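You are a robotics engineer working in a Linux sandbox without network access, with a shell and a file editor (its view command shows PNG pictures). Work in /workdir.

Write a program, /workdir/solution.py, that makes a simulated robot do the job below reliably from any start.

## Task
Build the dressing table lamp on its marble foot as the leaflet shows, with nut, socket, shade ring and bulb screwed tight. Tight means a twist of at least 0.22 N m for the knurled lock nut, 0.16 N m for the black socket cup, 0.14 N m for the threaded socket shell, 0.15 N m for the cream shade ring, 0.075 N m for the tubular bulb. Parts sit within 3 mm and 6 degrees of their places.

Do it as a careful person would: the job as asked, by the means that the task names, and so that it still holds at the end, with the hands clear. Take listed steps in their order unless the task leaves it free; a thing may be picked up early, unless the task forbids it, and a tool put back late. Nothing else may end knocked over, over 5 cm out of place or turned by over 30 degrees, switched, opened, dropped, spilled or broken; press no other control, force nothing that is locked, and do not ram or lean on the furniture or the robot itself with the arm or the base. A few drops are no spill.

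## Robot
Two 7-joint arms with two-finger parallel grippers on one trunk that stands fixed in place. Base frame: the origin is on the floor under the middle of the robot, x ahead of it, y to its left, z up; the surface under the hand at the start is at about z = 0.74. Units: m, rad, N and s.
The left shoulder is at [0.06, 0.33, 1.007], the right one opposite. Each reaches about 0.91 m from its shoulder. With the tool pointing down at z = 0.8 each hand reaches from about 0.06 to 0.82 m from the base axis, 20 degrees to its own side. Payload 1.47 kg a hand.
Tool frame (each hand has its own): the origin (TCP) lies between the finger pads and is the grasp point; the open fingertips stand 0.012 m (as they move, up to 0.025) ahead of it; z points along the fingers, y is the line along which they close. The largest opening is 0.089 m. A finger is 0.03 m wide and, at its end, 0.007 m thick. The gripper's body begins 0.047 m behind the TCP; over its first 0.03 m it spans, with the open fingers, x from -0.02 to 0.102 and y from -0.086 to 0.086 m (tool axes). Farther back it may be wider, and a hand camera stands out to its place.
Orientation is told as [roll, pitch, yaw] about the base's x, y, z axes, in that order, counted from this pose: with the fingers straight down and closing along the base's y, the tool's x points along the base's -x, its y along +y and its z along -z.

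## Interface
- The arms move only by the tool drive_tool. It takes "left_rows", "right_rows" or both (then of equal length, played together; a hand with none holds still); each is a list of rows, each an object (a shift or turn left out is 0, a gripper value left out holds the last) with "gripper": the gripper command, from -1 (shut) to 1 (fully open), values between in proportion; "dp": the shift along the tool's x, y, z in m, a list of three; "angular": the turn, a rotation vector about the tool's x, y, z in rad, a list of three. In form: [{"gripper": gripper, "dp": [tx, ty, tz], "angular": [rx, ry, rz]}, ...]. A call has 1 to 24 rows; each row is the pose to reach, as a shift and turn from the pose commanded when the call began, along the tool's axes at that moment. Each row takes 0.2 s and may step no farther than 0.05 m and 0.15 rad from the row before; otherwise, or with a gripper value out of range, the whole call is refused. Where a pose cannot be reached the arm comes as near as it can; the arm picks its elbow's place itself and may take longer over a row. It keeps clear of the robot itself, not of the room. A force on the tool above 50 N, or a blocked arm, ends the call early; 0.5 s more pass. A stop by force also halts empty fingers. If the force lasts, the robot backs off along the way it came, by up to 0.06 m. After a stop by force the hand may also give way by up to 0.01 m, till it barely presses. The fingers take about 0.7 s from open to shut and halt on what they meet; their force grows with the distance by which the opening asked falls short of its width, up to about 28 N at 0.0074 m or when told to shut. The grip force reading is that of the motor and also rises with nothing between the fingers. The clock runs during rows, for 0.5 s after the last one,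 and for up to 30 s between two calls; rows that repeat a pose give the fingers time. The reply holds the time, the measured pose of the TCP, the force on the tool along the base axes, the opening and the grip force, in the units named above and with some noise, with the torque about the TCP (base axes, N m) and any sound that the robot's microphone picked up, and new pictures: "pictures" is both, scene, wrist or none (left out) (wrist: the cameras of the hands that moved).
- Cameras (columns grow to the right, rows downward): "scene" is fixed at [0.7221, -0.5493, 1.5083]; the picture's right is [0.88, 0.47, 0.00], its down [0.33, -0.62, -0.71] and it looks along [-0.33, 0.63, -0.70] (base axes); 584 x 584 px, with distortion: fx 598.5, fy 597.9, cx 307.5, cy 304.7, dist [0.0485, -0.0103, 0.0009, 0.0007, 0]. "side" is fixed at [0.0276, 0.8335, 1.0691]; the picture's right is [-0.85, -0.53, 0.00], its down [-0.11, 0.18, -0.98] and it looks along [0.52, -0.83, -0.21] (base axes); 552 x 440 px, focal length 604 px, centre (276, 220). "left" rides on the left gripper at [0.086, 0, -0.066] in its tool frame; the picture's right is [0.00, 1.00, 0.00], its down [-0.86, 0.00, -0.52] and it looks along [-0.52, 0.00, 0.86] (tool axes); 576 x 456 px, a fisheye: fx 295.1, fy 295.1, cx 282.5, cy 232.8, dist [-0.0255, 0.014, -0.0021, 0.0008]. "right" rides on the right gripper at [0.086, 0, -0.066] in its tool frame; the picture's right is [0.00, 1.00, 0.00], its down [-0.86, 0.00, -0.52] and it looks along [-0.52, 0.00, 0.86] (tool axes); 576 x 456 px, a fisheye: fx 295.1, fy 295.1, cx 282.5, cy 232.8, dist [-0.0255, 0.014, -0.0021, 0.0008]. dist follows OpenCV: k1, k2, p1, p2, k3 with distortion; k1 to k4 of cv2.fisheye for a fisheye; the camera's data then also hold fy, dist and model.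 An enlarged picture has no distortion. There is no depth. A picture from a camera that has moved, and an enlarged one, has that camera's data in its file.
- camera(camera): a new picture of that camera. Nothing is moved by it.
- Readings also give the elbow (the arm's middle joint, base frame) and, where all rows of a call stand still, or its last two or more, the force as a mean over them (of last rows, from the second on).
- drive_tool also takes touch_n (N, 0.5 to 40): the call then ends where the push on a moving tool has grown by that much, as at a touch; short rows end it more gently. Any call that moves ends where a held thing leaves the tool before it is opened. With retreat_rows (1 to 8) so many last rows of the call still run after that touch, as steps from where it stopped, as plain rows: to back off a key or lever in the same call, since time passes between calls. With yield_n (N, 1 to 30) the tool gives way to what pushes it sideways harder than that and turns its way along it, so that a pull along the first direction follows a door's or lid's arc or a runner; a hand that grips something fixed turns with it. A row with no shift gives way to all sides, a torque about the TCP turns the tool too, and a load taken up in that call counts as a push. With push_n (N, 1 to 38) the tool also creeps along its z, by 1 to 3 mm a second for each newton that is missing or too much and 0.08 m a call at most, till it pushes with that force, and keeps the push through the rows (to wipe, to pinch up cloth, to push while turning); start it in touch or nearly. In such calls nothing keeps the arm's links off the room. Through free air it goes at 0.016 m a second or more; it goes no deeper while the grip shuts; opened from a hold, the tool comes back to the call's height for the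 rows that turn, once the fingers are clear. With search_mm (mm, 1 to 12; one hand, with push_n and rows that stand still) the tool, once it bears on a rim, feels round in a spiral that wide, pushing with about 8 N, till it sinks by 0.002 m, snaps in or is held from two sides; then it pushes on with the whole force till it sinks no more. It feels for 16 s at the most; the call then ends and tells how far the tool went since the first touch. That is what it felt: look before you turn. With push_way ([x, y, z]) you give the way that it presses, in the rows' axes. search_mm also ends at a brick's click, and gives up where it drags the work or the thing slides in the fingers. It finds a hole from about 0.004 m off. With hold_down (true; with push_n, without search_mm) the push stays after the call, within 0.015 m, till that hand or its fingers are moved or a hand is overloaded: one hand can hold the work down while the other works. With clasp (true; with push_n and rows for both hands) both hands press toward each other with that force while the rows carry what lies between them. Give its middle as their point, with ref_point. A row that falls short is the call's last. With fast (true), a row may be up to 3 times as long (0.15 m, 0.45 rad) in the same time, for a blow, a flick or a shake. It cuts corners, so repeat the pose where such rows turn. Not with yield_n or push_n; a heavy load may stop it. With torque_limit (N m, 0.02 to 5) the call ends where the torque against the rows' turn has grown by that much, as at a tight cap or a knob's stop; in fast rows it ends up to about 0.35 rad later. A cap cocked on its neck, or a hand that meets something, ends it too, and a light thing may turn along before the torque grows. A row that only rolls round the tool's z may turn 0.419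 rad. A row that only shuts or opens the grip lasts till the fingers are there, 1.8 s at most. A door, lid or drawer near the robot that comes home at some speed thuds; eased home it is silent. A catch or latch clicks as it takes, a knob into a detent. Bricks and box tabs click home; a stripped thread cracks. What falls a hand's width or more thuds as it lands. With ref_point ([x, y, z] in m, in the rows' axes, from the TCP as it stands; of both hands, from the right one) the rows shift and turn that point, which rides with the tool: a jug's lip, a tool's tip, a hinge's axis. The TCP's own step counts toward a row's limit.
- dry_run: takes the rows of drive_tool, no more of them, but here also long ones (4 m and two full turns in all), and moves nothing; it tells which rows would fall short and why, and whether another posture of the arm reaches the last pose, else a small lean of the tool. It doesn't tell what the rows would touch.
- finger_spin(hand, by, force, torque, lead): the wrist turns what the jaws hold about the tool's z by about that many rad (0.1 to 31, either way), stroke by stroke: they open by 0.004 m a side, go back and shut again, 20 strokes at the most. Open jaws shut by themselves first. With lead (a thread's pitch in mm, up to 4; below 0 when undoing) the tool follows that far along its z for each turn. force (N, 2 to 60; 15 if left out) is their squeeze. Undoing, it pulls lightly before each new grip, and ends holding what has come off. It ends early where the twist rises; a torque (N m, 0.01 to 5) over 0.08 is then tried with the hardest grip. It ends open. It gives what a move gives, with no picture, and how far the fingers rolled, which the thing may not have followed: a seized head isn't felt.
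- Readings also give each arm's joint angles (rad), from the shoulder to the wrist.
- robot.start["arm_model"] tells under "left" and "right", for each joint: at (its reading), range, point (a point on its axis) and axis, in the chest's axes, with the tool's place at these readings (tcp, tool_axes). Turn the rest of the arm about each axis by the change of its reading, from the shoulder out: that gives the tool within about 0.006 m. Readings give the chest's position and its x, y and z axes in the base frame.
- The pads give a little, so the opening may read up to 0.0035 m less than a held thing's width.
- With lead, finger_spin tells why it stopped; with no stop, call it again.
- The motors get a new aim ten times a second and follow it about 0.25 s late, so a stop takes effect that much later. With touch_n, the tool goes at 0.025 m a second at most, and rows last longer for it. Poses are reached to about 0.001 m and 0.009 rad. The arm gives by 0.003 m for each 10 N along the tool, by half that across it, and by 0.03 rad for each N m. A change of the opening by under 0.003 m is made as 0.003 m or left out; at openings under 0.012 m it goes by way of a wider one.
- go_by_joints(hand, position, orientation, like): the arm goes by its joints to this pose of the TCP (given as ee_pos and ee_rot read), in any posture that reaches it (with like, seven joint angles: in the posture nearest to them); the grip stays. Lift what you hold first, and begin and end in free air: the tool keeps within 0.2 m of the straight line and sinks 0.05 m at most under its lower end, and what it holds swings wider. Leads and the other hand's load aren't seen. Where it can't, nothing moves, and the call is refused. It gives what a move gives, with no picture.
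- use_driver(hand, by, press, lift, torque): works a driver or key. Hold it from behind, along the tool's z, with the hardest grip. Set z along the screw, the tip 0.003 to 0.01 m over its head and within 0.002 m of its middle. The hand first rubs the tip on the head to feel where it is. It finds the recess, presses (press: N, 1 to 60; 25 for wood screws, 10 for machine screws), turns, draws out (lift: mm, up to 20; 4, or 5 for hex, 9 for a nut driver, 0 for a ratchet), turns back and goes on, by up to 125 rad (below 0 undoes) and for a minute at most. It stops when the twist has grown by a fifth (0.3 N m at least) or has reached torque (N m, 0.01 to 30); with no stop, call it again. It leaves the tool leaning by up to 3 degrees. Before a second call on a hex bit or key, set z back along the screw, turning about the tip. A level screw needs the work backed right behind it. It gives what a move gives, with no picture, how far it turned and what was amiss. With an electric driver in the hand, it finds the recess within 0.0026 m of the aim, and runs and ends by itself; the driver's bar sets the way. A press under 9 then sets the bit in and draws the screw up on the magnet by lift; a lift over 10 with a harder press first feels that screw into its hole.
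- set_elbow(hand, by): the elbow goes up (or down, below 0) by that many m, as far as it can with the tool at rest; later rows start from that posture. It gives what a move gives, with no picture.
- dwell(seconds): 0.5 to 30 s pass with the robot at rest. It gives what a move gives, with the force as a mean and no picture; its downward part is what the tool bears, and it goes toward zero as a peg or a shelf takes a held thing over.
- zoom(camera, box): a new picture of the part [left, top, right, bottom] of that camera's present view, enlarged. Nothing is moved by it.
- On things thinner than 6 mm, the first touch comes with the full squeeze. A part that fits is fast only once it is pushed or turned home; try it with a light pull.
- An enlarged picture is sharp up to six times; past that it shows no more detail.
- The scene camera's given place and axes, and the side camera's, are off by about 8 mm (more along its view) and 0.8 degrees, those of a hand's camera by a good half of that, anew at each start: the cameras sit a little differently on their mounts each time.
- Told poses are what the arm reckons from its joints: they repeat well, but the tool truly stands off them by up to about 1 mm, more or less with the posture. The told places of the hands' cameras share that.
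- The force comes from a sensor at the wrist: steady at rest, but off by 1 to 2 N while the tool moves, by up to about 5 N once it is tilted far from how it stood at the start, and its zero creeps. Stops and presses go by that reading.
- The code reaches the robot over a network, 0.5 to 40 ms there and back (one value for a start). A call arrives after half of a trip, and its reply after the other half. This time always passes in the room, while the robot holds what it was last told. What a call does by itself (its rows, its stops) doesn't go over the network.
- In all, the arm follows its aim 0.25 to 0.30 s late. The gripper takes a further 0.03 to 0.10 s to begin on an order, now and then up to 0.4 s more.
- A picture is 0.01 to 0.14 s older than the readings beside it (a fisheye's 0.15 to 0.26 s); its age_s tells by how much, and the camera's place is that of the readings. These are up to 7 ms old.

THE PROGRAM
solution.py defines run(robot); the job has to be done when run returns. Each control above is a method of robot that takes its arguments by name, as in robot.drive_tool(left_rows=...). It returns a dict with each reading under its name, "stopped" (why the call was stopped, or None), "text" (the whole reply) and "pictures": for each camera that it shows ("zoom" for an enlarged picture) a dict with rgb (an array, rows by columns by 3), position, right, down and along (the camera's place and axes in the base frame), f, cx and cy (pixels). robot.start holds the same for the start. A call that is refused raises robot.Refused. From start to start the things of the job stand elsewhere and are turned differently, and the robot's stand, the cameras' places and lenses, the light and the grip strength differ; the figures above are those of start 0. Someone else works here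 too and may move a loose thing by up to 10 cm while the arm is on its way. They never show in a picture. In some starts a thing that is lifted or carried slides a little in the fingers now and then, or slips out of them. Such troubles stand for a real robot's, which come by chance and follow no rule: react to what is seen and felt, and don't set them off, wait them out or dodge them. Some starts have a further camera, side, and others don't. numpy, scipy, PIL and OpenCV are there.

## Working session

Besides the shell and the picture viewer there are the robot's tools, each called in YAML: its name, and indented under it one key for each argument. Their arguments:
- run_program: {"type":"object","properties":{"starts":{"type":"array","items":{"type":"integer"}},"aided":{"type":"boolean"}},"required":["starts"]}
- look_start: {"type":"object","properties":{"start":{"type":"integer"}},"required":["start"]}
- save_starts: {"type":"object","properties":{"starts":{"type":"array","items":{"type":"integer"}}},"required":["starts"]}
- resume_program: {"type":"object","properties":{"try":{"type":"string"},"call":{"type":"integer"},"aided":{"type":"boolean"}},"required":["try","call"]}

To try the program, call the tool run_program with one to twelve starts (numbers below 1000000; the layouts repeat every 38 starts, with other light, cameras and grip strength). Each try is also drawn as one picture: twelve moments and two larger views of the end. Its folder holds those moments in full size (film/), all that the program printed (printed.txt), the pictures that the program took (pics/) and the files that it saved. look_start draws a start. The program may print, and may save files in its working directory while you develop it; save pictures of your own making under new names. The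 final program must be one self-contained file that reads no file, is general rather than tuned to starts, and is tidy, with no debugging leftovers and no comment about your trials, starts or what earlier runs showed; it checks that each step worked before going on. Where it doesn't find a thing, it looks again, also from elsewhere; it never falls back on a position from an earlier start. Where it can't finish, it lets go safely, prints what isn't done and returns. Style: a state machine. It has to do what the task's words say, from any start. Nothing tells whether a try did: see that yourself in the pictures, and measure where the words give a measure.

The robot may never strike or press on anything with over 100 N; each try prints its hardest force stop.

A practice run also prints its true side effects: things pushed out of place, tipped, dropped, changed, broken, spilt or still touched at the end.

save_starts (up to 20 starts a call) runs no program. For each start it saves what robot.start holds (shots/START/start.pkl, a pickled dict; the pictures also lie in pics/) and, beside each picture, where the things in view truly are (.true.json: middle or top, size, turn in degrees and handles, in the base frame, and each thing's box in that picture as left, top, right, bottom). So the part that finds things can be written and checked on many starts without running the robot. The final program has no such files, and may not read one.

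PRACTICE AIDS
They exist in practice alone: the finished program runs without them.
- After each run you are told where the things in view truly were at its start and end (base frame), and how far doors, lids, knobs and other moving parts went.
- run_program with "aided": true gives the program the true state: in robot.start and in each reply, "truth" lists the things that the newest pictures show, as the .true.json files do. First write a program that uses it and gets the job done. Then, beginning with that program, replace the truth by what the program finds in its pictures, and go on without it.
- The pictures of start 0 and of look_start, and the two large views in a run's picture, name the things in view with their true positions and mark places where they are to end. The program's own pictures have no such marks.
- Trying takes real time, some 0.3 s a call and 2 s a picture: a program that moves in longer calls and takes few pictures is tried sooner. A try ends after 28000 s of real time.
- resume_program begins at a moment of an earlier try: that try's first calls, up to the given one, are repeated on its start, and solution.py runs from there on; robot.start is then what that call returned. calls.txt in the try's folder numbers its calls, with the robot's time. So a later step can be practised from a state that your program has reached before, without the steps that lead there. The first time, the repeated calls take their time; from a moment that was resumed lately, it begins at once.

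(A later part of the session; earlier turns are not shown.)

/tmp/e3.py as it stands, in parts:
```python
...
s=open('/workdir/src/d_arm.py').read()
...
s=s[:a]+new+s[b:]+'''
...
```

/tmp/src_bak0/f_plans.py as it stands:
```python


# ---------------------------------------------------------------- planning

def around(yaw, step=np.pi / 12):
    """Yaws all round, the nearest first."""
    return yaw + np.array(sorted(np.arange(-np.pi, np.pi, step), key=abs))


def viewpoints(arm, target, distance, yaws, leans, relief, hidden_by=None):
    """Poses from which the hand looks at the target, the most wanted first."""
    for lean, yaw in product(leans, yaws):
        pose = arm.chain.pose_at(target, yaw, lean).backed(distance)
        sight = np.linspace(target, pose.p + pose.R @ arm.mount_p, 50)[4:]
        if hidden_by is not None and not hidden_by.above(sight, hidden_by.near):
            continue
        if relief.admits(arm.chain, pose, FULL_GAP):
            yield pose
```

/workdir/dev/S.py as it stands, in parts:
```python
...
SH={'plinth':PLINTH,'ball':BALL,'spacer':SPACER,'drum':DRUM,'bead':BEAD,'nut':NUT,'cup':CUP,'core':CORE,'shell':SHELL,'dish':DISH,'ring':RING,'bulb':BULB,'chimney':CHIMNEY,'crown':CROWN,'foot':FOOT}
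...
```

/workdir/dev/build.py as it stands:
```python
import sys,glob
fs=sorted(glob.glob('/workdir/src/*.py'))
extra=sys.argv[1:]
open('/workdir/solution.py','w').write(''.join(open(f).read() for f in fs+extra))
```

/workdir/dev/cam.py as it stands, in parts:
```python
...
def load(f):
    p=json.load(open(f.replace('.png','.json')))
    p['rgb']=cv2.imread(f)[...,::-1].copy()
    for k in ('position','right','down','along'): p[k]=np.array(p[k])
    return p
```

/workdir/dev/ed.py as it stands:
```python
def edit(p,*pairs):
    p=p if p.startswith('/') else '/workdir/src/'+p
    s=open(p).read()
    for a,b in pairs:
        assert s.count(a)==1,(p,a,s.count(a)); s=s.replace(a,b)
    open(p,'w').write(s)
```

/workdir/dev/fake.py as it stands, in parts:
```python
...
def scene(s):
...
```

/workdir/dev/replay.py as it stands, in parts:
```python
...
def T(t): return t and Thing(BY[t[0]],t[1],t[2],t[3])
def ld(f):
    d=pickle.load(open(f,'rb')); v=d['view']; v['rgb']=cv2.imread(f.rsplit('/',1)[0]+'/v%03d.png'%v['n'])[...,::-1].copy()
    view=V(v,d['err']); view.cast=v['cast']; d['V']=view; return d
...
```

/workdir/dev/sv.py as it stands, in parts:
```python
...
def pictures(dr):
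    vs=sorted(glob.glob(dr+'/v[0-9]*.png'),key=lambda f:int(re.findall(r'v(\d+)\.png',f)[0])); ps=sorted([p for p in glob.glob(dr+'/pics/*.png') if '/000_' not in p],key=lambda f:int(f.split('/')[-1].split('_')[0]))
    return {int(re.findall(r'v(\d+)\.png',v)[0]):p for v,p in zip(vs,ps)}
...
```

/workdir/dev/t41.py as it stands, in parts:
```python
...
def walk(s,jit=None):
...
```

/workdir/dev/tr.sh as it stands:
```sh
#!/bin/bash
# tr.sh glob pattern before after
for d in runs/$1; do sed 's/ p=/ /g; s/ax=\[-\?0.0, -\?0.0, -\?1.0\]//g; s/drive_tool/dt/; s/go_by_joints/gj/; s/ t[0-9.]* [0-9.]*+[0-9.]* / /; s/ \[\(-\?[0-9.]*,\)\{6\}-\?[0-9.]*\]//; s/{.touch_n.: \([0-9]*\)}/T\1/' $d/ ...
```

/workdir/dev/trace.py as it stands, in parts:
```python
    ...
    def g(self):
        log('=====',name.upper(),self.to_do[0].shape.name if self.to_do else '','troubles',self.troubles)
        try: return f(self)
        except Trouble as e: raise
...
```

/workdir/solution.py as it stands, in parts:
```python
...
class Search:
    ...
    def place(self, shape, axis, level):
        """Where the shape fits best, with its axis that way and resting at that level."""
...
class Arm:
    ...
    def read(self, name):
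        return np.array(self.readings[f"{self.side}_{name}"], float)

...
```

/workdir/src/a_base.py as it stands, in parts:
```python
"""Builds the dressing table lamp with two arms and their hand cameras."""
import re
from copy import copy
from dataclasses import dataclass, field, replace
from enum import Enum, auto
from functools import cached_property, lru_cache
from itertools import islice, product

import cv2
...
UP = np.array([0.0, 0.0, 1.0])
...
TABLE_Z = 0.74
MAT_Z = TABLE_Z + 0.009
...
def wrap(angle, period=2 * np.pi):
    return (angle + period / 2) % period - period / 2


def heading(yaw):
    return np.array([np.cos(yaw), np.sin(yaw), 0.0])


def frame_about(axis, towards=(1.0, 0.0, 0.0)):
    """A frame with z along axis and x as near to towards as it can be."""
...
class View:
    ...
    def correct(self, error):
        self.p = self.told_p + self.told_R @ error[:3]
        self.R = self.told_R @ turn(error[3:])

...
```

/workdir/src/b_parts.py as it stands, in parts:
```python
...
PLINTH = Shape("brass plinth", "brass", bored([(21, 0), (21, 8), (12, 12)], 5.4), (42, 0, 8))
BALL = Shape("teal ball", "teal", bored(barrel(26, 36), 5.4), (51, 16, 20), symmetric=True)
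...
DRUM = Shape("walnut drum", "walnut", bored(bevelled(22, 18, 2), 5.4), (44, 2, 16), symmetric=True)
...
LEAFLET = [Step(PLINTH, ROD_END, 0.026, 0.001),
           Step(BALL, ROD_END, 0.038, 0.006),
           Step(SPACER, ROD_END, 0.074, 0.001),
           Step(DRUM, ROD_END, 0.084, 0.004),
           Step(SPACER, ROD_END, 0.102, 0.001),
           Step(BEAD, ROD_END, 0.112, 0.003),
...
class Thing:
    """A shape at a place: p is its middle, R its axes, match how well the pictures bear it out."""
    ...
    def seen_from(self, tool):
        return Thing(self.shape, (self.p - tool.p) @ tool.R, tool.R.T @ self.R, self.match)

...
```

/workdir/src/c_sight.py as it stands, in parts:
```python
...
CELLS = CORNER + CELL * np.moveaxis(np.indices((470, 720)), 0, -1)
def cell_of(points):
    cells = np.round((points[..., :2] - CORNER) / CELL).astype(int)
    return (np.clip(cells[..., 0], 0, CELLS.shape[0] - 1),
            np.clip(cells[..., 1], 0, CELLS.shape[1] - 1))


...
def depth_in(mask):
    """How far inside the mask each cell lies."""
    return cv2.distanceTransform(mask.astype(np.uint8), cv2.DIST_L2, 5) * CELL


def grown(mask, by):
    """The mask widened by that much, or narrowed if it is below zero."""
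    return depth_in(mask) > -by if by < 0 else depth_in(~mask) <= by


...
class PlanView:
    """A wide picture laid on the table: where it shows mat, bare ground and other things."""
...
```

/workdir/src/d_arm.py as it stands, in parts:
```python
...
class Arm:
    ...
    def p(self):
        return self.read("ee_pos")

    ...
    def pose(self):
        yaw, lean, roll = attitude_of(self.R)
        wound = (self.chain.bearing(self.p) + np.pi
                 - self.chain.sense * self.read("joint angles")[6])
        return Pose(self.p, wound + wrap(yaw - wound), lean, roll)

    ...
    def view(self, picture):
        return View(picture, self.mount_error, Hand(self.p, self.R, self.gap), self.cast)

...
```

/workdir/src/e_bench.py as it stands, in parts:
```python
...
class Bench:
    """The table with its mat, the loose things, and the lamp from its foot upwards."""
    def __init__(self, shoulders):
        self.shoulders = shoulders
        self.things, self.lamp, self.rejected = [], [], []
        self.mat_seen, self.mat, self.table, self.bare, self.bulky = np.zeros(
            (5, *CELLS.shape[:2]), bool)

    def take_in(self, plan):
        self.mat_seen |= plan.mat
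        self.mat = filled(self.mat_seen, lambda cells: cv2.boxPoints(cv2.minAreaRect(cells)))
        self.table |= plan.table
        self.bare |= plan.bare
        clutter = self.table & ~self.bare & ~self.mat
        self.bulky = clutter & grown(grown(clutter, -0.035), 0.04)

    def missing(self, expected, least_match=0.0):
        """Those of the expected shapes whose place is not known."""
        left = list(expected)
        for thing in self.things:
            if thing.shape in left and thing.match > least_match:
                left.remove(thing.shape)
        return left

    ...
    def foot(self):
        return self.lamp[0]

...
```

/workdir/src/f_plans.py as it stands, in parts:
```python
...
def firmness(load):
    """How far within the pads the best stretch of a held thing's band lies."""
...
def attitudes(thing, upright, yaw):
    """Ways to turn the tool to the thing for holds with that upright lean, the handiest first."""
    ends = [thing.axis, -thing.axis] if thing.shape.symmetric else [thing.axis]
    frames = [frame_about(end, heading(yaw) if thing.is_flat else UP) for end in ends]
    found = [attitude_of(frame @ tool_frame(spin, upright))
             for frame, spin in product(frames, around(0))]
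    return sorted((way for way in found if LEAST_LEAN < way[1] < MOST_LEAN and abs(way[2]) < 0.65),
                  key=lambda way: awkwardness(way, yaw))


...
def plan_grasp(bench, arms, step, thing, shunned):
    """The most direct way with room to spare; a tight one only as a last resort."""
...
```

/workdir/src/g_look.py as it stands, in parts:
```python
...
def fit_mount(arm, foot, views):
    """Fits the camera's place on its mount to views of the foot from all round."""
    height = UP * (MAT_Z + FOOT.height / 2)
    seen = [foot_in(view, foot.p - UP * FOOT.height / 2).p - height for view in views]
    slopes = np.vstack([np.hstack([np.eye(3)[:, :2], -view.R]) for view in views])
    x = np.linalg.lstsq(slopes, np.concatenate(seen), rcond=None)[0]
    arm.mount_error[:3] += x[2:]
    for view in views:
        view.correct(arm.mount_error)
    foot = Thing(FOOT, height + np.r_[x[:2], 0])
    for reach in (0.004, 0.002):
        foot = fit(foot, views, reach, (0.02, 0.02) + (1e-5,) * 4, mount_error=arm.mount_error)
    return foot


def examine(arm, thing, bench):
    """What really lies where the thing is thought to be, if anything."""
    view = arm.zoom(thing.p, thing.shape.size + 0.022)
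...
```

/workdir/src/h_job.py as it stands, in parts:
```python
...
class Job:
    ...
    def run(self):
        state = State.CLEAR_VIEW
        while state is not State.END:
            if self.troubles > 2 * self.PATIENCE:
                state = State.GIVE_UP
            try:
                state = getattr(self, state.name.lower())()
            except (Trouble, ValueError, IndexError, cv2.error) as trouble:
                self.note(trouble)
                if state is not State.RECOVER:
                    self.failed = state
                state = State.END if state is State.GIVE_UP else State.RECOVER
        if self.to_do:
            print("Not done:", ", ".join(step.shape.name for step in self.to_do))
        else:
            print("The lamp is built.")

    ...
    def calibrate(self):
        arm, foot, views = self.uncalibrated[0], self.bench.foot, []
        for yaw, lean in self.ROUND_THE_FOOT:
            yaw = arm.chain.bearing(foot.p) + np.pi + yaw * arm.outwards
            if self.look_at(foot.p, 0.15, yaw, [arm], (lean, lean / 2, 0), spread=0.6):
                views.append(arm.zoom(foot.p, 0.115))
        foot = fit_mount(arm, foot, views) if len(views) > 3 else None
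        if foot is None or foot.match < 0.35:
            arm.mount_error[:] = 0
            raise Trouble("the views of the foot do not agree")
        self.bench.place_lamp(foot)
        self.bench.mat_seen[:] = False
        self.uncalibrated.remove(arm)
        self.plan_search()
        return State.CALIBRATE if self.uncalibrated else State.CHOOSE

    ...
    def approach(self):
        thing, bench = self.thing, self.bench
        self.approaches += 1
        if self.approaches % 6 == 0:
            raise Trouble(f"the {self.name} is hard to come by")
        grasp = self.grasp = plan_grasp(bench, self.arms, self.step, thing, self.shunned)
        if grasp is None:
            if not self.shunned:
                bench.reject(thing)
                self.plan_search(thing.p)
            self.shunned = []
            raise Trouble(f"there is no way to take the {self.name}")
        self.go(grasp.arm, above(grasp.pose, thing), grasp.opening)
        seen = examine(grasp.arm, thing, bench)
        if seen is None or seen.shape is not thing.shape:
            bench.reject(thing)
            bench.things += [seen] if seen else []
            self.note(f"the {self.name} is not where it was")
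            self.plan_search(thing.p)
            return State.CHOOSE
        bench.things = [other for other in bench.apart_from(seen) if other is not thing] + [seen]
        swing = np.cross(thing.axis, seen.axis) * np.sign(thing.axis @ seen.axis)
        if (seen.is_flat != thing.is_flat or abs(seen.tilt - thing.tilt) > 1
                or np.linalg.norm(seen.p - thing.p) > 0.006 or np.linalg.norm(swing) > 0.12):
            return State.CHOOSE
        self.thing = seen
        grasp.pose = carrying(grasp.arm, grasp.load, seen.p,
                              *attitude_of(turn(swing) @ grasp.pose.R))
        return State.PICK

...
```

View /workdir/dev/m1.png

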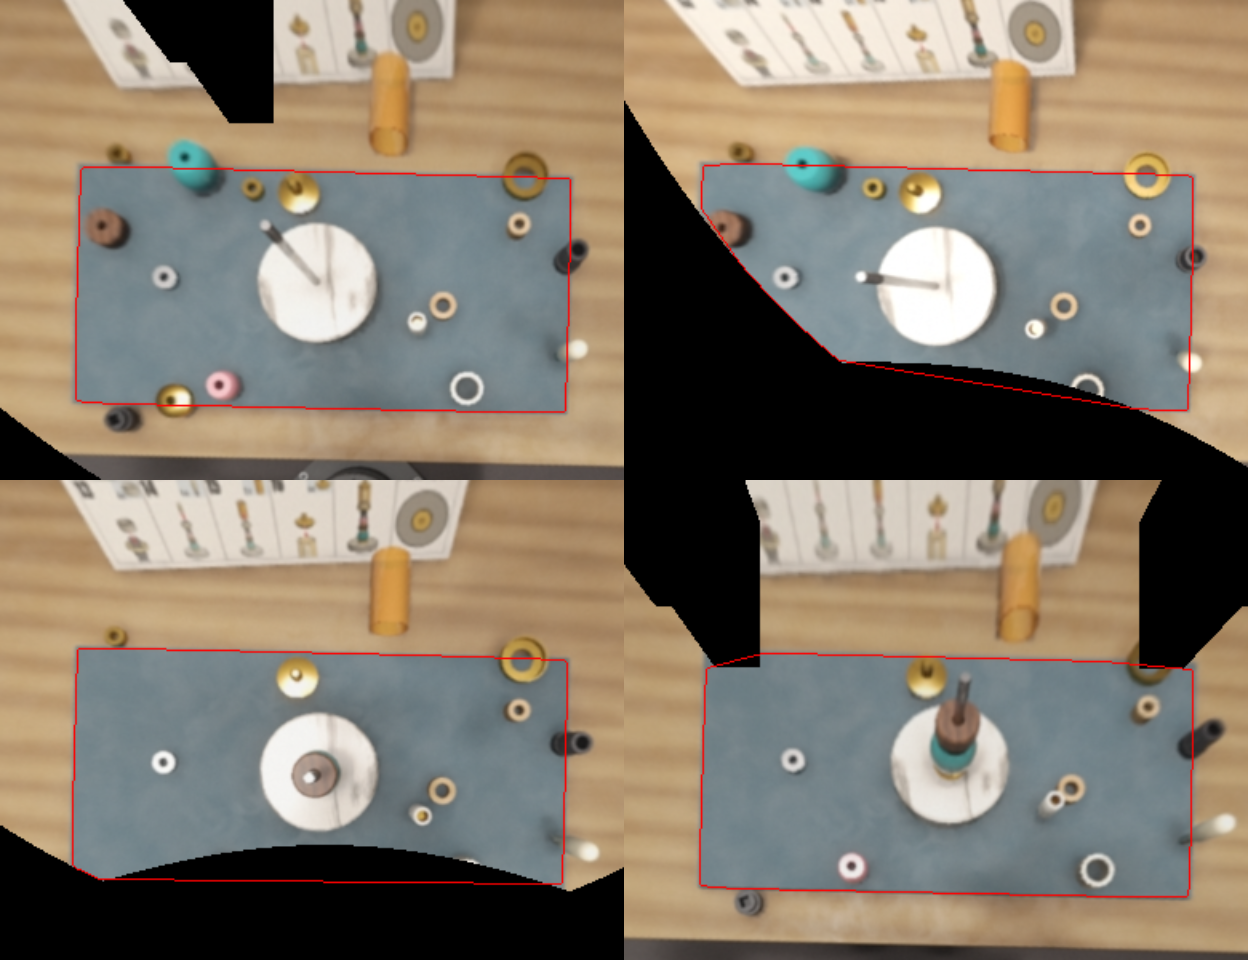

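```bash
cd /workdir/dev; export OMP_NUM_THREADS=1; cat > t50.py <<'E'
from replay import *
import collections
zc=np.array([[0,1,0],[-0.8545,0,-0.5195],[-0.5195,0,0.8545]])  # camera axes (rows) in tool axes
rows=[]
for dr in sorted(glob.glob('../runs/'+sys.argv[1])):
    B=Bench([]); A=collections.defaultdict(list)
    for f in sorted(glob.glob(dr+'/v*_plan.pkl'))[:7]:
        d=ld(f)
        try: P=PlanView(d['V'],B.mat)
        except Exception: continue
        B.take_in(P)
        a=cv2.minAreaRect(cv2.findNonZero(P.mat.astype(np.uint8)))
        pts=CELLS[P.mat&~grown(P.mat,-0.002)&grown(P.seen,-0.01)]; foot=T(d['lamp'][0]).p[:2]; o=pts-foot
        sl=[]
        for s in(1,-1):
            k=(np.abs(o[:,0]*s-0.149)<0.02)&(np.abs(o[:,1])<0.28)
            if k.sum()>120: sl.append(-np.polyfit(o[k,1],o[k,0],1)[0])
        if sl: A[tuple(d['err'])].append(np.mean(sl))
    for e,a in A.items():
        e=np.array(e); rt=e[3:]@zc; rows.append(np.r_[np.median(a),rt,e[:3]@zc]); print(dr[8:],np.round(1000*rows[-1],1),flush=True)
rows=np.array(rows); print('sd',np.round(1000*rows.std(0),1),'mean',np.round(1000*rows.mean(0),1),'corr',np.corrcoef(rows[:,0],rows[:,3])[0,1],np.polyfit(rows[:,3],rows[:,0],1))
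E
(python3 t50.py '02[12]*' > /tmp/a.txt & python3 t50.py '02[34]*' > /tmp/b.txt; wait); tail -1 /tmp/a.txt; grep 024 /tmp/b.txt; tail -1 /tmp/b.txt
```

```text
sd [5.8 3.5 3.9 7.2 3.2 2.9 4.7] mean [ 1.9 -0.2  1.  -1.4 -0.1 -0.4  0.8] corr -0.7413474613987554 [-0.597  0.001]
024_start102 [  9.8   3.1  -7.5 -11.3   2.2  -6.4  -3.1]
024_start102 [ 0.8  5.5  2.5  1.6 -1.2 -7.1  8.7]
024_start104 [-1.5  3.1 -2.   2.8  0.5 -0.6 -4.8]
024_start104 [ 2.9  2.7 -3.2  3.3 -5.1 -1.7 -1.2]
024_start108 [-2.6  2.7  0.1 -0.5  6.2  1.3 -1.2]
024_start108 [ 2.9 -1.7 -2.1 -3.7 -0.1  2.4 -3.1]
024_start109 [-0.8 -3.6 -2.9  2.8  2.1 -3.5 -5.8]
024_start109 [-2.1  3.3  4.5  3.7  0.3 -1.8 -6.2]
024_start112 [-0.5  3.9 -5.5  4.5 -5.8  4.8  8.8]
024_start112 [-2.2  8.8  1.   0.9 -1.7  3.3  4.3]
024_start113 [ 3.8 -6.4  2.8  1.2  5.8  0.8  4.4]
024_start113 [-24.4  -5.5  -2.1  22.2  -5.4   6.7   1.8]
024_start114 [ 3.2 -6.5 -6.2 14.7 -5.5  0.7  2.6]
024_start114 [ 1.1  3.3 11.8 10.   2.1  1.1 -5.4]
024_start117 [-1.1 11.8 -2.7  1.1 -6.2 -0.3  3.1]
024_start117 [-2.3  2.9 -3.5  1.4 -3.3 -4.3 -1.3]
024_start119 [ 1.4  1.   0.5 -3.7 -0.2  4.6 -1.9]
024_start119 [-3.   3.8 -8.8 -5.  -3.4  5.4 10.7]
024_start120 [ 0.   8.7  4.9 -2.4 -1.2  1.1 -7.1]
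024_start120 [ -1.9 -13.6  -0.7   1.4   4.2  -0.2  -7. ]
024_start132 [ 1.7 -2.6 -4.   1.7  2.7  0.4 -0.2]
024_start132 [-5.7  4.2  8.3  8.7 -6.   9.   5. ]
024_start134 [-2.9 -5.7 -6.8 -1.9 -2.9 -2.8  0.4]
024_start134 [-1.7  0.1 -3.3 -0.6 -0.6  4.3  0.5]
sd [5.3 4.8 4.6 6.7 3.9 3.7 5.2] mean [-1.3  1.1 -0.9  2.2 -0.5  0.2  0.6] corr -0.6493879819610123 [-0.5071 -0.0001]
```

```bash
cd /workdir/dev; export OMP_NUM_THREADS=1; python3 - <<'E'
from ed import edit
edit('e_bench.py',
("""        self.mat_seen, self.mat, self.table, self.bare, self.bulky = np.zeros(
            (5, *CELLS.shape[:2]), bool)

    def take_in(self, plan):
        self.mat_seen |= plan.mat
""","""        self.mat_seen, self.mat, self.table, self.bare, self.bulky = np.zeros(
            (5, *CELLS.shape[:2]), bool)
        self.seen_from = np.full(CELLS.shape[:2], np.inf)

    def take_in(self, plan):
        \"\"\"Adds a plan view to the map; for the mat's edges the nearest view counts.\"\"\"
        distance = np.linalg.norm(CELLS - plan.view.p[:2], axis=2)
        nearer = plan.seen & (distance < self.seen_from)
        self.seen_from[nearer], self.mat_seen[nearer] = distance[nearer], plan.mat[nearer]
"""))
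edit('h_job.py',("        self.bench.mat_seen[:] = False\n","        self.bench.seen_from[:] = np.inf\n"))
edit('g_look.py',("""mount_error=arm.mount_error)
    return foot
""","""mount_error=arm.mount_error)
    # The round foot tells little of a roll about the tool's z: only half of that is believed.
    roll = np.r_[np.cross(UP, arm.mount_p) @ arm.mount_R, arm.mount_R[2]]
    arm.mount_error -= roll * (roll[3:] @ arm.mount_error[3:]) / 2
    return foot
"""))
E
cat > t45.py <<'E'
from replay import *
mR=np.array([[0,1,0],[-0.8545,0,-0.5195],[-0.5195,0,0.8545]]).T; roll=np.r_[np.cross(UP,[0.086,0,-0.066])@mR,mR[2]]
for dr in sorted(glob.glob('../runs/'+sys.argv[1])):
    out=[]; B=Bench([]); ft=None
    for f in sorted(glob.glob(dr+'/v*_plan.pkl'),key=lambda f:int(f.split('/v')[-1].split('_')[0])):
        d=ld(f); e=d['err']
        if len(sys.argv)>2: d['V'].correct(e-roll*(roll[3:]@e[3:])/2)
        if ft is None: ft=np.round((T(d['lamp'][0]).p[:2]-[0.393,0.015])/0.05)*0.05+[0.393,0.015]
        try: P=PlanView(d['V'],B.mat)
        except Exception as e: out.append('X'+str(e)); continue
        B.take_in(P)
        o=CELLS[B.mat]-ft; out.append(np.round(1000*(np.r_[o.max(0),-o.min(0)]-[.1485,.3065]*2)))
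    out=np.array(out); print(dr[8:],len(out),'max',out[2:].max(0) if len(out)>2 else '','min',out[2:].min(0) if len(out)>2 else '','last',out[-1],flush=True)
E
(python3 t45.py '02[12]*' h > /tmp/a.txt & python3 t45.py '02[34]*' h > /tmp/b.txt; wait); cat /tmp/a.txt /tmp/b.txt
```

```text
021_start11 2 max  min  last [-1.  3.  3.  2.]
021_start12 3 max [-1.  1.  1.  2.] min [-1.  1.  1.  2.] last [-1.  1.  1.  2.]
021_start13 3 max [-2.  3.  1.  2.] min [-2.  3.  1.  2.] last [-2.  3.  1.  2.]
021_start15 7 max [0. 1. 0. 3.] min [-2.  1.  0.  3.] last [0. 1. 0. 3.]
021_start16 5 max [-2. -1.  0.  0.] min [-2. -1.  0.  0.] last [-2. -1.  0.  0.]
021_start17 2 max  min  last [-1.  1.  1.  0.]
021_start19 3 max [-4.  1.  0.  0.] min [-4.  1.  0.  0.] last [-4.  1.  0.  0.]
021_start2 2 max  min  last [-2.  1.  2.  0.]
021_start21 2 max  min  last [1. 3. 5. 2.]
021_start23 2 max  min  last [ 1. -1.  0.  0.]
021_start4 2 max  min  last [-1. -1.  2.  2.]
021_start8 8 max [-1.  3.  2.  3.] min [-1.  1.  2.  3.] last [-1.  3.  2.  3.]
022_start11 2 max  min  last [-1.  1.  3.  2.]
022_start12 2 max  min  last [-3.  1.  1.  2.]
022_start25 6 max [0. 1. 3. 0.] min [ 0. -1.  3.  0.] last [0. 1. 3. 0.]
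022_start27 3 max [-2.  1.  5.  4.] min [-2.  1.  5.  4.] last [-2.  1.  5.  4.]
022_start28 8 max [1. 1. 4. 0.] min [ 1. -1.  2.  0.] last [1. 1. 4. 0.]
022_start29 2 max  min  last [-1. -1.  1.  2.]
022_start30 3 max [-2.  1.  2.  0.] min [-2.  1.  2.  0.] last [-2.  1.  2.  0.]
022_start31 3 max [-1. -1.  1.  1.] min [-1. -1.  1.  1.] last [-1. -1.  1.  1.]
022_start32 73 max [3. 7. 3. 4.] min [-3.  3.  1.  2.] last [1. 5. 3. 4.]
022_start34 4 max [-1.  1.  3.  2.] min [-3. -1.  3.  2.] last [-1.  1.  3.  2.]
022_start35 6 max [-1.  3.  1.  3.] min [-1.  1.  1.  3.] last [-1.  3.  1.  3.]
022_start9 3 max [-2. -1.  0.  1.] min [-2. -1.  0.  1.] last [-2. -1.  0.  1.]
023_start1 4 max [-2.  1.  3.  0.] min [-2.  1.  3.  0.] last [-2.  1.  3.  0.]
023_start14 55 max [-1.  1.  3.  2.] min [-1. -1.  3.  0.] last [-1.  1.  3.  2.]
023_start20 11 max [3. 3. 0. 2.] min [3. 1. 0. 0.] last [3. 3. 0. 2.]
023_start22 15 max [1. 3. 0. 3.] min [-1.  1.  0.  3.] last [1. 3. 0. 3.]
023_start24 6 max [-2.  1.  0.  0.] min [-2.  1.  0.  0.] last [-2.  1.  0.  0.]
023_start28 29 max [1. 1. 4. 0.] min [-1.  1.  2.  0.] last [-1.  1.  4.  0.]
023_start32 10 max [1. 3. 1. 2.] min [-1.  3.  1.  2.] last [1. 3. 1. 2.]
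023_start33 11 max [2. 5. 5. 4.] min [0. 1. 3. 2.] last [0. 3. 3. 2.]
023_start36 24 max [0. 3. 0. 6.] min [-2.  1.  0.  6.] last [0. 3. 0. 6.]
023_start37 8 max [0. 3. 2. 2.] min [-2.  1.  2.  2.] last [-2.  3.  2.  2.]
023_start5 7 max [1. 3. 1. 3.] min [-1.  3.  1.  3.] last [-1.  3.  1.  3.]
023_start7 7 max [-1.  1.  0.  0.] min [-1.  1.  0.  0.] last [-1.  1.  0.  0.]
024_start102 5 max [ 1.  1.  3. -2.] min [-1.  1.  3. -2.] last [ 1.  1.  3. -2.]
024_start104 8 max [1. 1. 0. 0.] min [1. 1. 0. 0.] last [1. 1. 0. 0.]
024_start108 4 max [-1.  3.  1.  2.] min [-1.  3.  1.  2.] last [-1.  3.  1.  2.]
024_start109 5 max [-2.  3.  3.  0.] min [-2.  1.  3.  0.] last [-2.  3.  3.  0.]
024_start112 3 max [-2.  1.  0.  4.] min [-2.  1.  0.  4.] last [-2.  1.  0.  4.]
024_start113 59 max [4. 1. 2. 2.] min [ 2. -1.  2.  0.] last [4. 1. 2. 2.]
024_start114 4 max [1. 3. 0. 2.] min [1. 3. 0. 2.] last [1. 3. 0. 2.]
024_start117 4 max [-4.  1.  0.  2.] min [-4.  1.  0.  2.] last [-4.  1.  0.  2.]
024_start119 4 max [1. 1. 1. 3.] min [ 1. -1.  1.  3.] last [1. 1. 1. 3.]
024_start120 2 max  min  last [-3.  1.  1.  4.]
024_start132 3 max [-1. -1.  1.  0.] min [-1. -1.  1.  0.] last [-1. -1.  1.  0.]
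024_start134 2 max  min  last [5. 1. 0. 0.]
```

```bash
cd /workdir/dev; export OMP_NUM_THREADS=1; cat > t48.py <<'E'
from fake import *
for nm in sys.argv[1:]:
  for over in (0,0.002,0.004,0.006,0.008,0.012):
    arms,B=scene(37); f=B.foot.p[:2]; B.mat=np.all(np.abs(CELLS-f)<[0.149+over,0.309],axis=2)
    st=[s for s in LEAFLET if s.shape is SH[nm]][0]
    B.things=[t for t in B.things if np.linalg.norm(t.p[:2]-[.656,.176])>0.02 and t.shape not in(BALL,DRUM,PLINTH)]
    th=Thing(SH[nm],np.r_[f[0]+.1485+SH[nm].radius-0.001,.176,TABLE_Z+SH[nm].height/2]); B.things.append(th); out=[]
    for yaw in (np.pi,np.pi+.07,np.pi+.13):
        for A in arms: A.readings[A.side+'_ee_rot']=[0,0,yaw]
        t0=time.time(); g=plan_grasp(B,arms,st,th,[])
        out.append(g and '%s y%.2f l%.2f x%.0f f%.1f o%.0f%s %.0fs'%(g.arm.side[0],g.pose.yaw,g.pose.lean,1000*g.load.p[0],1000*firmness(g.load),1000*(g.opening-th.shape.width),' down' if g.set_down else '',time.time()-t0))
    print(nm,over,out,flush=True)
E
(python3 t48.py spacer plinth > /tmp/a.txt & python3 t48.py nut dish > /tmp/b.txt; wait); cat /tmp/a.txt /tmp/b.txt
```

```text
spacer 0 ['r y6.28 l0.55 x10 f1.9 o16 1s', 'l y3.21 l-0.00 x-9 f3.9 o16 down 5s', 'l y0.13 l-0.33 x-10 f0.6 o16 down 1s']
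spacer 0.002 ['l y3.14 l-0.00 x-9 f3.9 o16 down 0s', None, None]
spacer 0.004 [None, None, None]
spacer 0.006 [None, None, None]
spacer 0.008 [None, None, None]
spacer 0.012 [None, None, None]
plinth 0 ['r y6.28 l0.64 x9 f0.8 o16 1s', 'r y6.35 l0.64 x9 f0.8 o16 0s', 'r y6.15 l0.64 x9 f0.8 o16 0s']
plinth 0.002 ['r y6.28 l0.64 x9 f0.8 o16 0s', 'r y6.35 l0.64 x9 f0.8 o16 0s', 'r y6.15 l0.64 x9 f0.8 o16 0s']
plinth 0.004 ['r y6.28 l0.64 x9 f0.8 o16 0s', 'r y6.35 l0.64 x9 f0.8 o16 0s', 'l y0.13 l0.64 x9 f0.8 o12 0s']
plinth 0.006 ['r y6.28 l0.64 x9 f0.8 o16 0s', 'l y0.07 l0.64 x9 f0.8 o12 0s', 'l y3.27 l-0.17 x-10 f2.5 o16 down 6s']
plinth 0.008 ['r y6.28 l0.64 x9 f0.8 o16 0s', 'l y3.21 l-0.17 x-10 f2.5 o16 down 0s', None]
plinth 0.012 [None, None, None]
nut 0 ['l y3.14 l-0.00 x-7 f4.7 o16 1s', 'l y3.21 l-0.00 x-10 f2.5 o16 0s', 'l y3.27 l0.05 x-10 f1.3 o16 down 4s']
nut 0.002 ['l y3.14 l-0.00 x-9 f4.1 o16 0s', 'l y3.21 l-0.00 x-10 f3.6 o12 0s', 'l y0.13 l-0.33 x-10 f1.0 o16 down 1s']
nut 0.004 ['l y3.14 l0.08 x-10 f0.7 o16 down 1s', 'l y0.07 l-0.33 x-10 f1.0 o12 down 1s', None]
nut 0.006 ['l y0.00 l-0.33 x-10 f0.7 o12 down 1s', None, None]
nut 0.008 [None, None, None]
nut 0.012 [None, None, None]
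dish 0 ['l y3.14 l-0.00 x0 f4.8 o16 1s', 'l y3.21 l-0.00 x0 f4.8 o16 0s', 'l y3.27 l-0.00 x0 f4.8 o16 0s']
dish 0.002 ['l y3.14 l-0.00 x0 f4.8 o16 0s', 'l y3.21 l-0.00 x0 f4.8 o16 0s', 'l y3.27 l-0.00 x0 f4.8 o16 0s']
dish 0.004 ['l y3.14 l-0.00 x0 f4.8 o16 0s', 'l y3.21 l-0.00 x0 f4.8 o16 0s', 'l y3.27 l-0.00 x-5 f4.3 o16 0s']
dish 0.006 ['l y3.14 l-0.00 x0 f4.8 o16 0s', 'l y3.21 l-0.00 x-5 f4.3 o16 0s', 'l y3.27 l-0.00 x-5 f3.4 o16 0s']
dish 0.008 ['l y3.14 l-0.00 x0 f4.8 o16 0s', 'l y3.21 l-0.00 x-5 f3.4 o16 0s', 'l y3.27 l-0.00 x-7 f3.8 o16 0s']
dish 0.012 ['l y3.14 l-0.00 x-4 f4.7 o16 0s', 'l y3.21 l-0.00 x-7 f3.4 o16 0s', 'l y0.13 l-0.00 x10 f2.5 o16 0s']
```

```bash
cd /workdir/dev; export OMP_NUM_THREADS=1; python3 - <<'E'
from ed import edit
edit('e_bench.py',
("""    def missing(self, expected""",'''    def trim_mat(self, thing):
        """Draws the mat's edge back from a thing that lies beside it, lower than its top."""
        points, depth = thing.points, depth_in(self.mat)
        overlap = depth[cell_of(points[points[:, 2] < MAT_Z - 0.004])].max(initial=0)
        near = np.linalg.norm(CELLS - thing.p[:2], axis=2) < 0.06
        self.mat &= ~near | (depth > min(overlap, 0.012))

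    def missing(self, expected'''))
edit('f_plans.py',
("""    frames = [frame_about(end, heading(yaw) if thing.is_flat else UP) for end in ends]
""","""    towards = heading(yaw - wrap(yaw, np.pi / 12)) if thing.is_flat else UP
    frames = [frame_about(end, towards) for end in ends]
"""))
edit('h_job.py',("""        grasp = self.grasp = plan_grasp(""","""        bench.trim_mat(thing)
        grasp = self.grasp = plan_grasp("""))
edit('/workdir/dev/t48.py',("B.things.append(th); out=[]","B.things.append(th); out=[]; B.trim_mat(th)"),("(np.pi,np.pi+.07,np.pi+.13)","(np.pi+.07,)"),("radius-0.001,","radius-0.001+dx,"),("for over in (0,0.002,0.004,0.006,0.008,0.012):","for over,dx in product((0,0.004,0.008,0.012),(0,0.0007,0.0014)):"))
E
(python3 t48.py spacer plinth > /tmp/a.txt & python3 t48.py nut ring cup > /tmp/b.txt; wait); cat /tmp/a.txt /tmp/b.txt
```

```text
spacer 0 ['r y6.28 l0.55 x10 f1.9 o16 1s']
spacer 0 ['r y6.28 l0.55 x10 f1.9 o16 0s']
spacer 0 ['r y6.28 l0.55 x10 f1.9 o16 0s']
spacer 0.004 ['r y6.28 l0.55 x10 f1.9 o16 0s']
spacer 0.004 ['r y6.28 l0.55 x10 f1.9 o16 0s']
spacer 0.004 ['r y6.28 l0.55 x10 f1.9 o16 0s']
spacer 0.008 ['r y6.28 l0.55 x10 f1.9 o16 0s']
spacer 0.008 ['r y6.28 l0.55 x10 f1.9 o16 0s']
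spacer 0.008 ['r y6.28 l0.55 x10 f1.9 o16 0s']
spacer 0.012 ['r y6.28 l0.55 x10 f1.9 o16 0s']
spacer 0.012 ['r y6.28 l0.55 x10 f1.9 o16 0s']
spacer 0.012 ['r y6.28 l0.55 x10 f1.9 o16 0s']
plinth 0 ['r y6.54 l0.64 x9 f0.8 o16 1s']
plinth 0 ['r y6.54 l0.64 x9 f0.8 o16 0s']
plinth 0 ['r y6.54 l0.64 x9 f0.8 o16 0s']
plinth 0.004 ['r y6.54 l0.64 x9 f0.8 o16 0s']
plinth 0.004 ['r y6.54 l0.64 x9 f0.8 o16 0s']
plinth 0.004 ['r y6.54 l0.64 x9 f0.8 o16 0s']
plinth 0.008 ['r y6.54 l0.64 x9 f0.8 o16 0s']
plinth 0.008 ['r y6.54 l0.64 x9 f0.8 o16 0s']
plinth 0.008 ['r y6.54 l0.64 x9 f0.8 o16 0s']
plinth 0.012 ['r y6.28 l0.64 x9 f0.8 o16 0s']
plinth 0.012 ['r y6.28 l0.64 x9 f0.8 o16 0s']
plinth 0.012 ['r y6.54 l0.64 x9 f0.8 o16 0s']
nut 0 ['l y3.14 l-0.00 x-3 f4.7 o16 1s']
nut 0 ['l y3.14 l-0.00 x-4 f4.7 o16 0s']
nut 0 ['l y3.14 l-0.00 x-3 f4.7 o16 0s']
nut 0.004 ['l y3.14 l-0.00 x-3 f4.7 o16 0s']
nut 0.004 ['l y3.14 l-0.00 x-4 f4.7 o16 0s']
nut 0.004 ['l y3.14 l-0.00 x-3 f4.7 o16 0s']
nut 0.008 ['l y3.14 l-0.00 x-3 f4.7 o16 0s']
nut 0.008 ['l y3.14 l-0.00 x-4 f4.7 o16 0s']
nut 0.008 ['l y3.14 l-0.00 x-3 f4.7 o16 0s']
nut 0.012 ['l y3.14 l-0.00 x-7 f4.7 o16 0s']
nut 0.012 ['l y3.14 l-0.00 x-6 f4.7 o16 0s']
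nut 0.012 ['l y3.14 l-0.00 x-5 f4.7 o16 0s']
ring 0 ['l y3.14 l-0.00 x0 f4.6 o16 1s']
ring 0 ['l y3.14 l-0.00 x0 f4.6 o16 0s']
ring 0 ['l y3.14 l-0.00 x0 f4.6 o16 0s']
ring 0.004 ['l y3.14 l-0.00 x0 f4.6 o16 0s']
ring 0.004 ['l y3.14 l-0.00 x0 f4.6 o16 0s']
ring 0.004 ['l y3.14 l-0.00 x0 f4.6 o16 0s']
ring 0.008 ['l y3.14 l-0.00 x0 f4.6 o16 0s']
ring 0.008 ['l y3.14 l-0.00 x0 f4.6 o16 0s']
ring 0.008 ['l y3.14 l-0.00 x0 f4.6 o16 0s']
ring 0.012 ['l y3.14 l-0.00 x0 f4.6 o16 0s']
ring 0.012 ['l y3.14 l-0.00 x0 f4.6 o16 0s']
ring 0.012 ['l y3.14 l-0.00 x0 f4.6 o16 0s']
cup 0 ['l y3.14 l-0.00 x-4 f5.6 o16 1s']
cup 0 ['l y3.14 l-0.00 x-3 f5.6 o16 0s']
cup 0 ['l y3.14 l-0.00 x-3 f5.6 o16 0s']
cup 0.004 ['l y3.14 l-0.00 x-4 f5.6 o16 0s']
cup 0.004 ['l y3.14 l-0.00 x-5 f5.6 o16 0s']
cup 0.004 ['l y3.14 l-0.00 x-5 f5.6 o16 0s']
cup 0.008 ['l y3.14 l-0.00 x-4 f5.6 o16 0s']
cup 0.008 ['l y3.14 l-0.00 x-5 f5.6 o16 0s']
cup 0.008 ['l y3.14 l-0.00 x-5 f5.6 o16 0s']
cup 0.012 ['l y3.14 l-0.00 x-4 f5.6 o16 0s']
cup 0.012 ['l y3.14 l-0.00 x-5 f5.6 o16 0s']
cup 0.012 ['l y3.14 l-0.00 x-5 f5.6 o16 0s']
```

```bash
cd /workdir; dev/tr.sh '024_start104' 'TROUBLE' 14 16 200; dev/tr.sh '024_start11[47]' 'TROUBLE' 10 1 200
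```

```text
104: 414 dt r T8 [0.4494,-0.132,1.0003] [-0.019,-0.302,-2.494] [0.5,-0.6,0.6] 0.0213 stopped in row 5 (right hand): TOUCH 
104: 415 dt r  [0.4495,-0.1319,1.0003] [-0.019,-0.302,-2.494] [0.4,-0.8,0.6] 0.0213  
104: 416 dt r  [0.4495,-0.1319,0.9992] [-0.019,-0.302,-2.494] [0.8,-0.1,-0.2] 0.038  
104: # ===== SCREW bulb troubles 0
104: 417 dt r  [0.4491,-0.1319,1.0523] [-0.019,-0.302,-2.494] [0.6,-0.3,-0.3] 0.038  
104: 418 dt r  [0.4448,-0.1348,1.0491] [0.001,0.0,-2.494] [0.5,0.0,0.1] 0.038  
104: 419 dt r  [0.4447,-0.1348,0.994] [0.001,0.0,-2.494] [0.6,-0.4,0.0] 0.038  
104: 420 finger_spin r {'lead': 2.5, 'by': 15.707963267948966, 'torque': 0.093} [0.4436,-0.135,0.9896] [0.004,-0.002,-2.712] [0.5,-0.1,-0.1] 0.0325 the twist at the wrist rose to the torque asked for ['fin
104: # ===== CHECK bulb troubles 0
104: 421 dt r  [0.4435,-0.1355,1.0429] [0.004,0.0,-2.712] [0.8,0.0,-0.2] 0.0325  
104: # lamp bulb [444.7, -134.9, 964.0]  m=0.79 -> bulb [443.8, -133.7, 964.0]  m=0.83 ERR [-0.2, 1.3, -0.0] tilt 0/0 yaw -46.0
104: # ===== CHOOSE glass chimney troubles 0
104: # ===== APPROACH glass chimney troubles 0
104: # grasp right [ 0.6331 -0.1857  0.7814] [6.0394 0.4053 0.5753] firm 4.2 open 60 down [0.339  0.0952 0.811 ] [ 4.1316 -1.1     0.    ]
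104: # !!!!! TROUBLE there is no free way for the right arm
104: # ===== RECOVER glass chimney troubles 1
104: 423 dt r  [0.4435,-0.1355,1.0428] [0.004,-0.002,-2.712] [0.7,0.2,0.0] 0.0603  
104: 424 dt r  [0.4435,-0.1355,1.0428] [0.004,-0.002,-2.712] [0.7,0.0,-0.1] 0.0601  
104: # ===== CHOOSE glass chimney troubles 1
104: # ===== APPROACH glass chimney troubles 1
104: # grasp right [ 0.6291 -0.1794  0.7779] [ 3.1472e+00 -1.7000e-03 -2.6180e-01] firm 8.5 open 64 down [0.3371 0.0924 0.7874] [4.1316 0.     0.    ]
104: 425 gj r  [0.6285,-0.1785,1.0378] [-0.264,0.002,-3.133] [0.4,0.6,0.2] 0.0603  
104: 426 dt r  [0.6289,-0.1799,1.0367] [-0.264,0.002,-3.133] [0.4,0.5,0.2] 0.0645  
104: 427 dt r  [0.6291,-0.1802,0.8366] [-0.264,0.002,-3.133] [0.8,0.7,0.2] 0.0645  
104: # examine chimney [652.6, -175.6, 764.0] ax=[-1.0, -0.006, -0.002] m=0.82 -> chimney [652.4, -172.4, 764.0] ax=[-1.0, -0.014, 0.0] m=0.84 ERR [-0.6, 0.6, -0.0] tilt 90/90 yaw 91.0
104: # ===== PICK glass chimney troubles 1
104: 429 dt r  [0.6294,-0.1765,0.8368] [-0.264,0.002,-3.126] [0.1,0.4,0.2] 0.0645  
104: 430 dt r T6 [0.6289,-0.1766,0.7782] [-0.264,0.0,-3.126] [0.5,0.5,0.4] 0.0645  
104: 431 dt r  [0.6288,-0.1766,0.778] [-0.264,0.002,-3.126] [0.5,0.4,0.2] 0.0473  
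104: 432 dt r  [0.629,-0.1765,0.8367] [-0.264,0.002,-3.126] [0.7,0.4,-0.5] 0.0473  
104: # ===== SET_DOWN glass chimney troubles 1
114: 130 dt l  [0.4455,0.0648,0.9716] [0.004,-0.55,3.142] [-1.1,1.1,-0.8] 0.0673  
114: 131 gj l  [0.347,0.2446,0.9594] [0.002,-0.551,-3.138] [-1.3,1.3,-0.9] 0.0673  
114: 132 dt l  [0.347,0.2444,0.9593] [0.0,-0.553,-3.138] [-1.3,1.0,-1.1] 0.0411  
114: 133 dt l  [0.347,0.2437,0.8093] [0.0,-0.553,-3.138] [-1.0,0.6,-0.9] 0.0411  
114: # examine spacer [343.2, 244.1, 754.0]  m=0.67 -> spacer [342.7, 244.3, 754.0]  m=0.87 ERR [0.7, 1.3, -0.0] tilt 0/0 yaw 88.0
114: # ===== PICK brass spacer troubles 0
114: 135 dt l  [0.347,0.2437,0.8094] [0.0,-0.553,-3.138] [-0.9,0.7,-0.9] 0.0411  
114: 136 dt l T6 [0.3465,0.244,0.7793] [0.0,-0.553,-3.138] [-1.0,0.9,-0.8] 0.0411  
114: 137 dt l  [0.3466,0.244,0.7795] [0.0,-0.553,-3.138] [-0.9,0.6,0.0] 0.0248  
114: 138 dt l  [0.3467,0.244,0.8101] [0.0,-0.553,-3.138] [-1.1,0.9,-1.0] 0.0 stopped in row 5 (left hand): the held thing left the tool 
114: # !!!!! TROUBLE the brass spacer has slipped out of the fingers
114: # ===== RECOVER brass spacer troubles 1
117: 220 dt l  [0.4928,-0.0844,0.9705] [0.002,0.0,-3.14] [-0.6,0.3,0.0] 0.0512  
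117: 221 gj l  [0.3549,0.0299,0.9555] [0.004,0.0,-3.14] [-0.4,0.4,0.2] 0.0512  
117: 222 dt l  [0.355,0.0299,0.9555] [0.004,0.0,-3.14] [-0.4,0.4,0.1] 0.0445  
117: 223 dt l  [0.3547,0.03,0.8057] [0.004,0.0,-3.14] [-0.5,0.3,0.1] 0.0445  
117: # examine nut [354.9, 30.1, 754.0]  m=0.85 -> nut [354.9, 30.4, 754.0]  m=0.78 ERR [-0.1, 1.4, 0.0] tilt 0/0 yaw -108.0
117: # ===== PICK lock nut troubles 0
117: 225 dt l  [0.3546,0.0302,0.8056] [0.004,0.0,-3.14] [-0.6,0.4,0.0] 0.0445  
117: 226 dt l T6 [0.355,0.0303,0.7748] [0.004,0.0,-3.14] [-0.6,0.5,0.1] 0.0445  
117: 227 dt l  [0.355,0.0303,0.775] [0.004,0.0,-3.14] [-0.6,0.5,0.5] 0.0273  
117: 228 dt l  [0.3546,0.0306,0.8052] [0.004,0.0,-3.14] [-0.5,0.3,0.0] 0.0 stopped in row 5 (left hand): the held thing left the tool 
117: # !!!!! TROUBLE the lock nut has slipped out of the fingers
117: # ===== RECOVER lock nut troubles 1
```

```bash
cd /workdir/dev; export OMP_NUM_THREADS=1; python3 - <<'E'
from ed import edit
edit('h_job.py',("except (Trouble, ValueError, IndexError, cv2.error) as trouble:","except (Trouble, ValueError, LookupError, ArithmeticError, cv2.error) as trouble:"))
edit('a_base.py',('"""Builds the dressing table lamp with two arms and their hand cameras."""\n','''"""Builds the dressing table lamp with two arms and their hand cameras.

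The parts are known by their outlines, which are fitted to the edges in the hands' pictures. Both
cameras are first calibrated on the marble foot. Then each part is taken in the leaflet's order,
stood up on the mat if it lies askew, measured in the hand, put on, screwed tight if it has a
thread, and looked at in its place. The state machine is the class Job, at the end.
"""
'''))
E
cd ..; python3 dev/build.py; cat > dev/unused.py <<'E'
import ast,collections
src=open('/workdir/solution.py').read(); T=ast.parse(src)
uses=collections.Counter()
for n in ast.walk(T):
    if isinstance(n,ast.Name) and isinstance(n.ctx,ast.Load): uses[n.id]+=1
    if isinstance(n,ast.Attribute) and isinstance(n.ctx,ast.Load): uses[n.attr]+=1
states={t.targets[0].id.lower() for c in T.body if isinstance(c,ast.ClassDef) and c.name=='State' for t in c.body if isinstance(t,ast.Assign)}
for n in ast.walk(T):
    names=[]
    if isinstance(n,(ast.FunctionDef,ast.ClassDef)): names=[n.name]
    elif isinstance(n,(ast.Import,ast.ImportFrom)): names=[a.asname or a.name for a in n.names]
    elif isinstance(n,ast.Attribute) and isinstance(n.ctx,ast.Store): names=[n.attr]
    elif isinstance(n,ast.Name) and isinstance(n.ctx,ast.Store): names=[n.id]
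    for x in names:
        if not uses[x] and x not in states and not x.startswith('__') and x!='_': print('unused',x,n.lineno)
for f in ast.walk(T):
    if isinstance(f,ast.FunctionDef):
        L={n.id for n in ast.walk(f) if isinstance(n,ast.Name) and isinstance(n.ctx,ast.Load)}
        for x in {n.id for n in ast.walk(f) if isinstance(n,ast.Name) and isinstance(n.ctx,ast.Store)}|{a.arg for a in f.args.args}:
            if x not in L and x not in('_','self'): print('unused local',f.name,x)
import builtins
defined={n.id for n in ast.walk(T) if isinstance(n,ast.Name) and isinstance(n.ctx,ast.Store)}|{n.name for n in ast.walk(T) if isinstance(n,(ast.FunctionDef,ast.ClassDef,ast.ExceptHandler))}|{a.arg for a in ast.walk(T) if isinstance(a,ast.arg)}|{a.asname or a.name for n in ast.walk(T) if isinstance(n,(ast.Import,ast.ImportFrom)) for a in n.names}|set(dir(builtins))
print('undefined',{n.id for n in ast.walk(T) if isinstance(n,ast.Name)}-defined, 'long',[i+1 for i,l in enumerate(src.split('\n')) if len(l)>100])
E
python3 dev/unused.py; grep -n '#' solution.py | grep -v -- '-----'; cd dev; python3 t41.py 37 32 26
```

```text
undefined set() long []
675:# Ranges, as middle and spread, of a material's hue and of its lightness against its surroundings.
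1673:    # The round foot tells little of a roll about the tool's z: only half of that is believed.
37 23s crown.lamp c2 n3 1s
32 14s 
26 15s 
```

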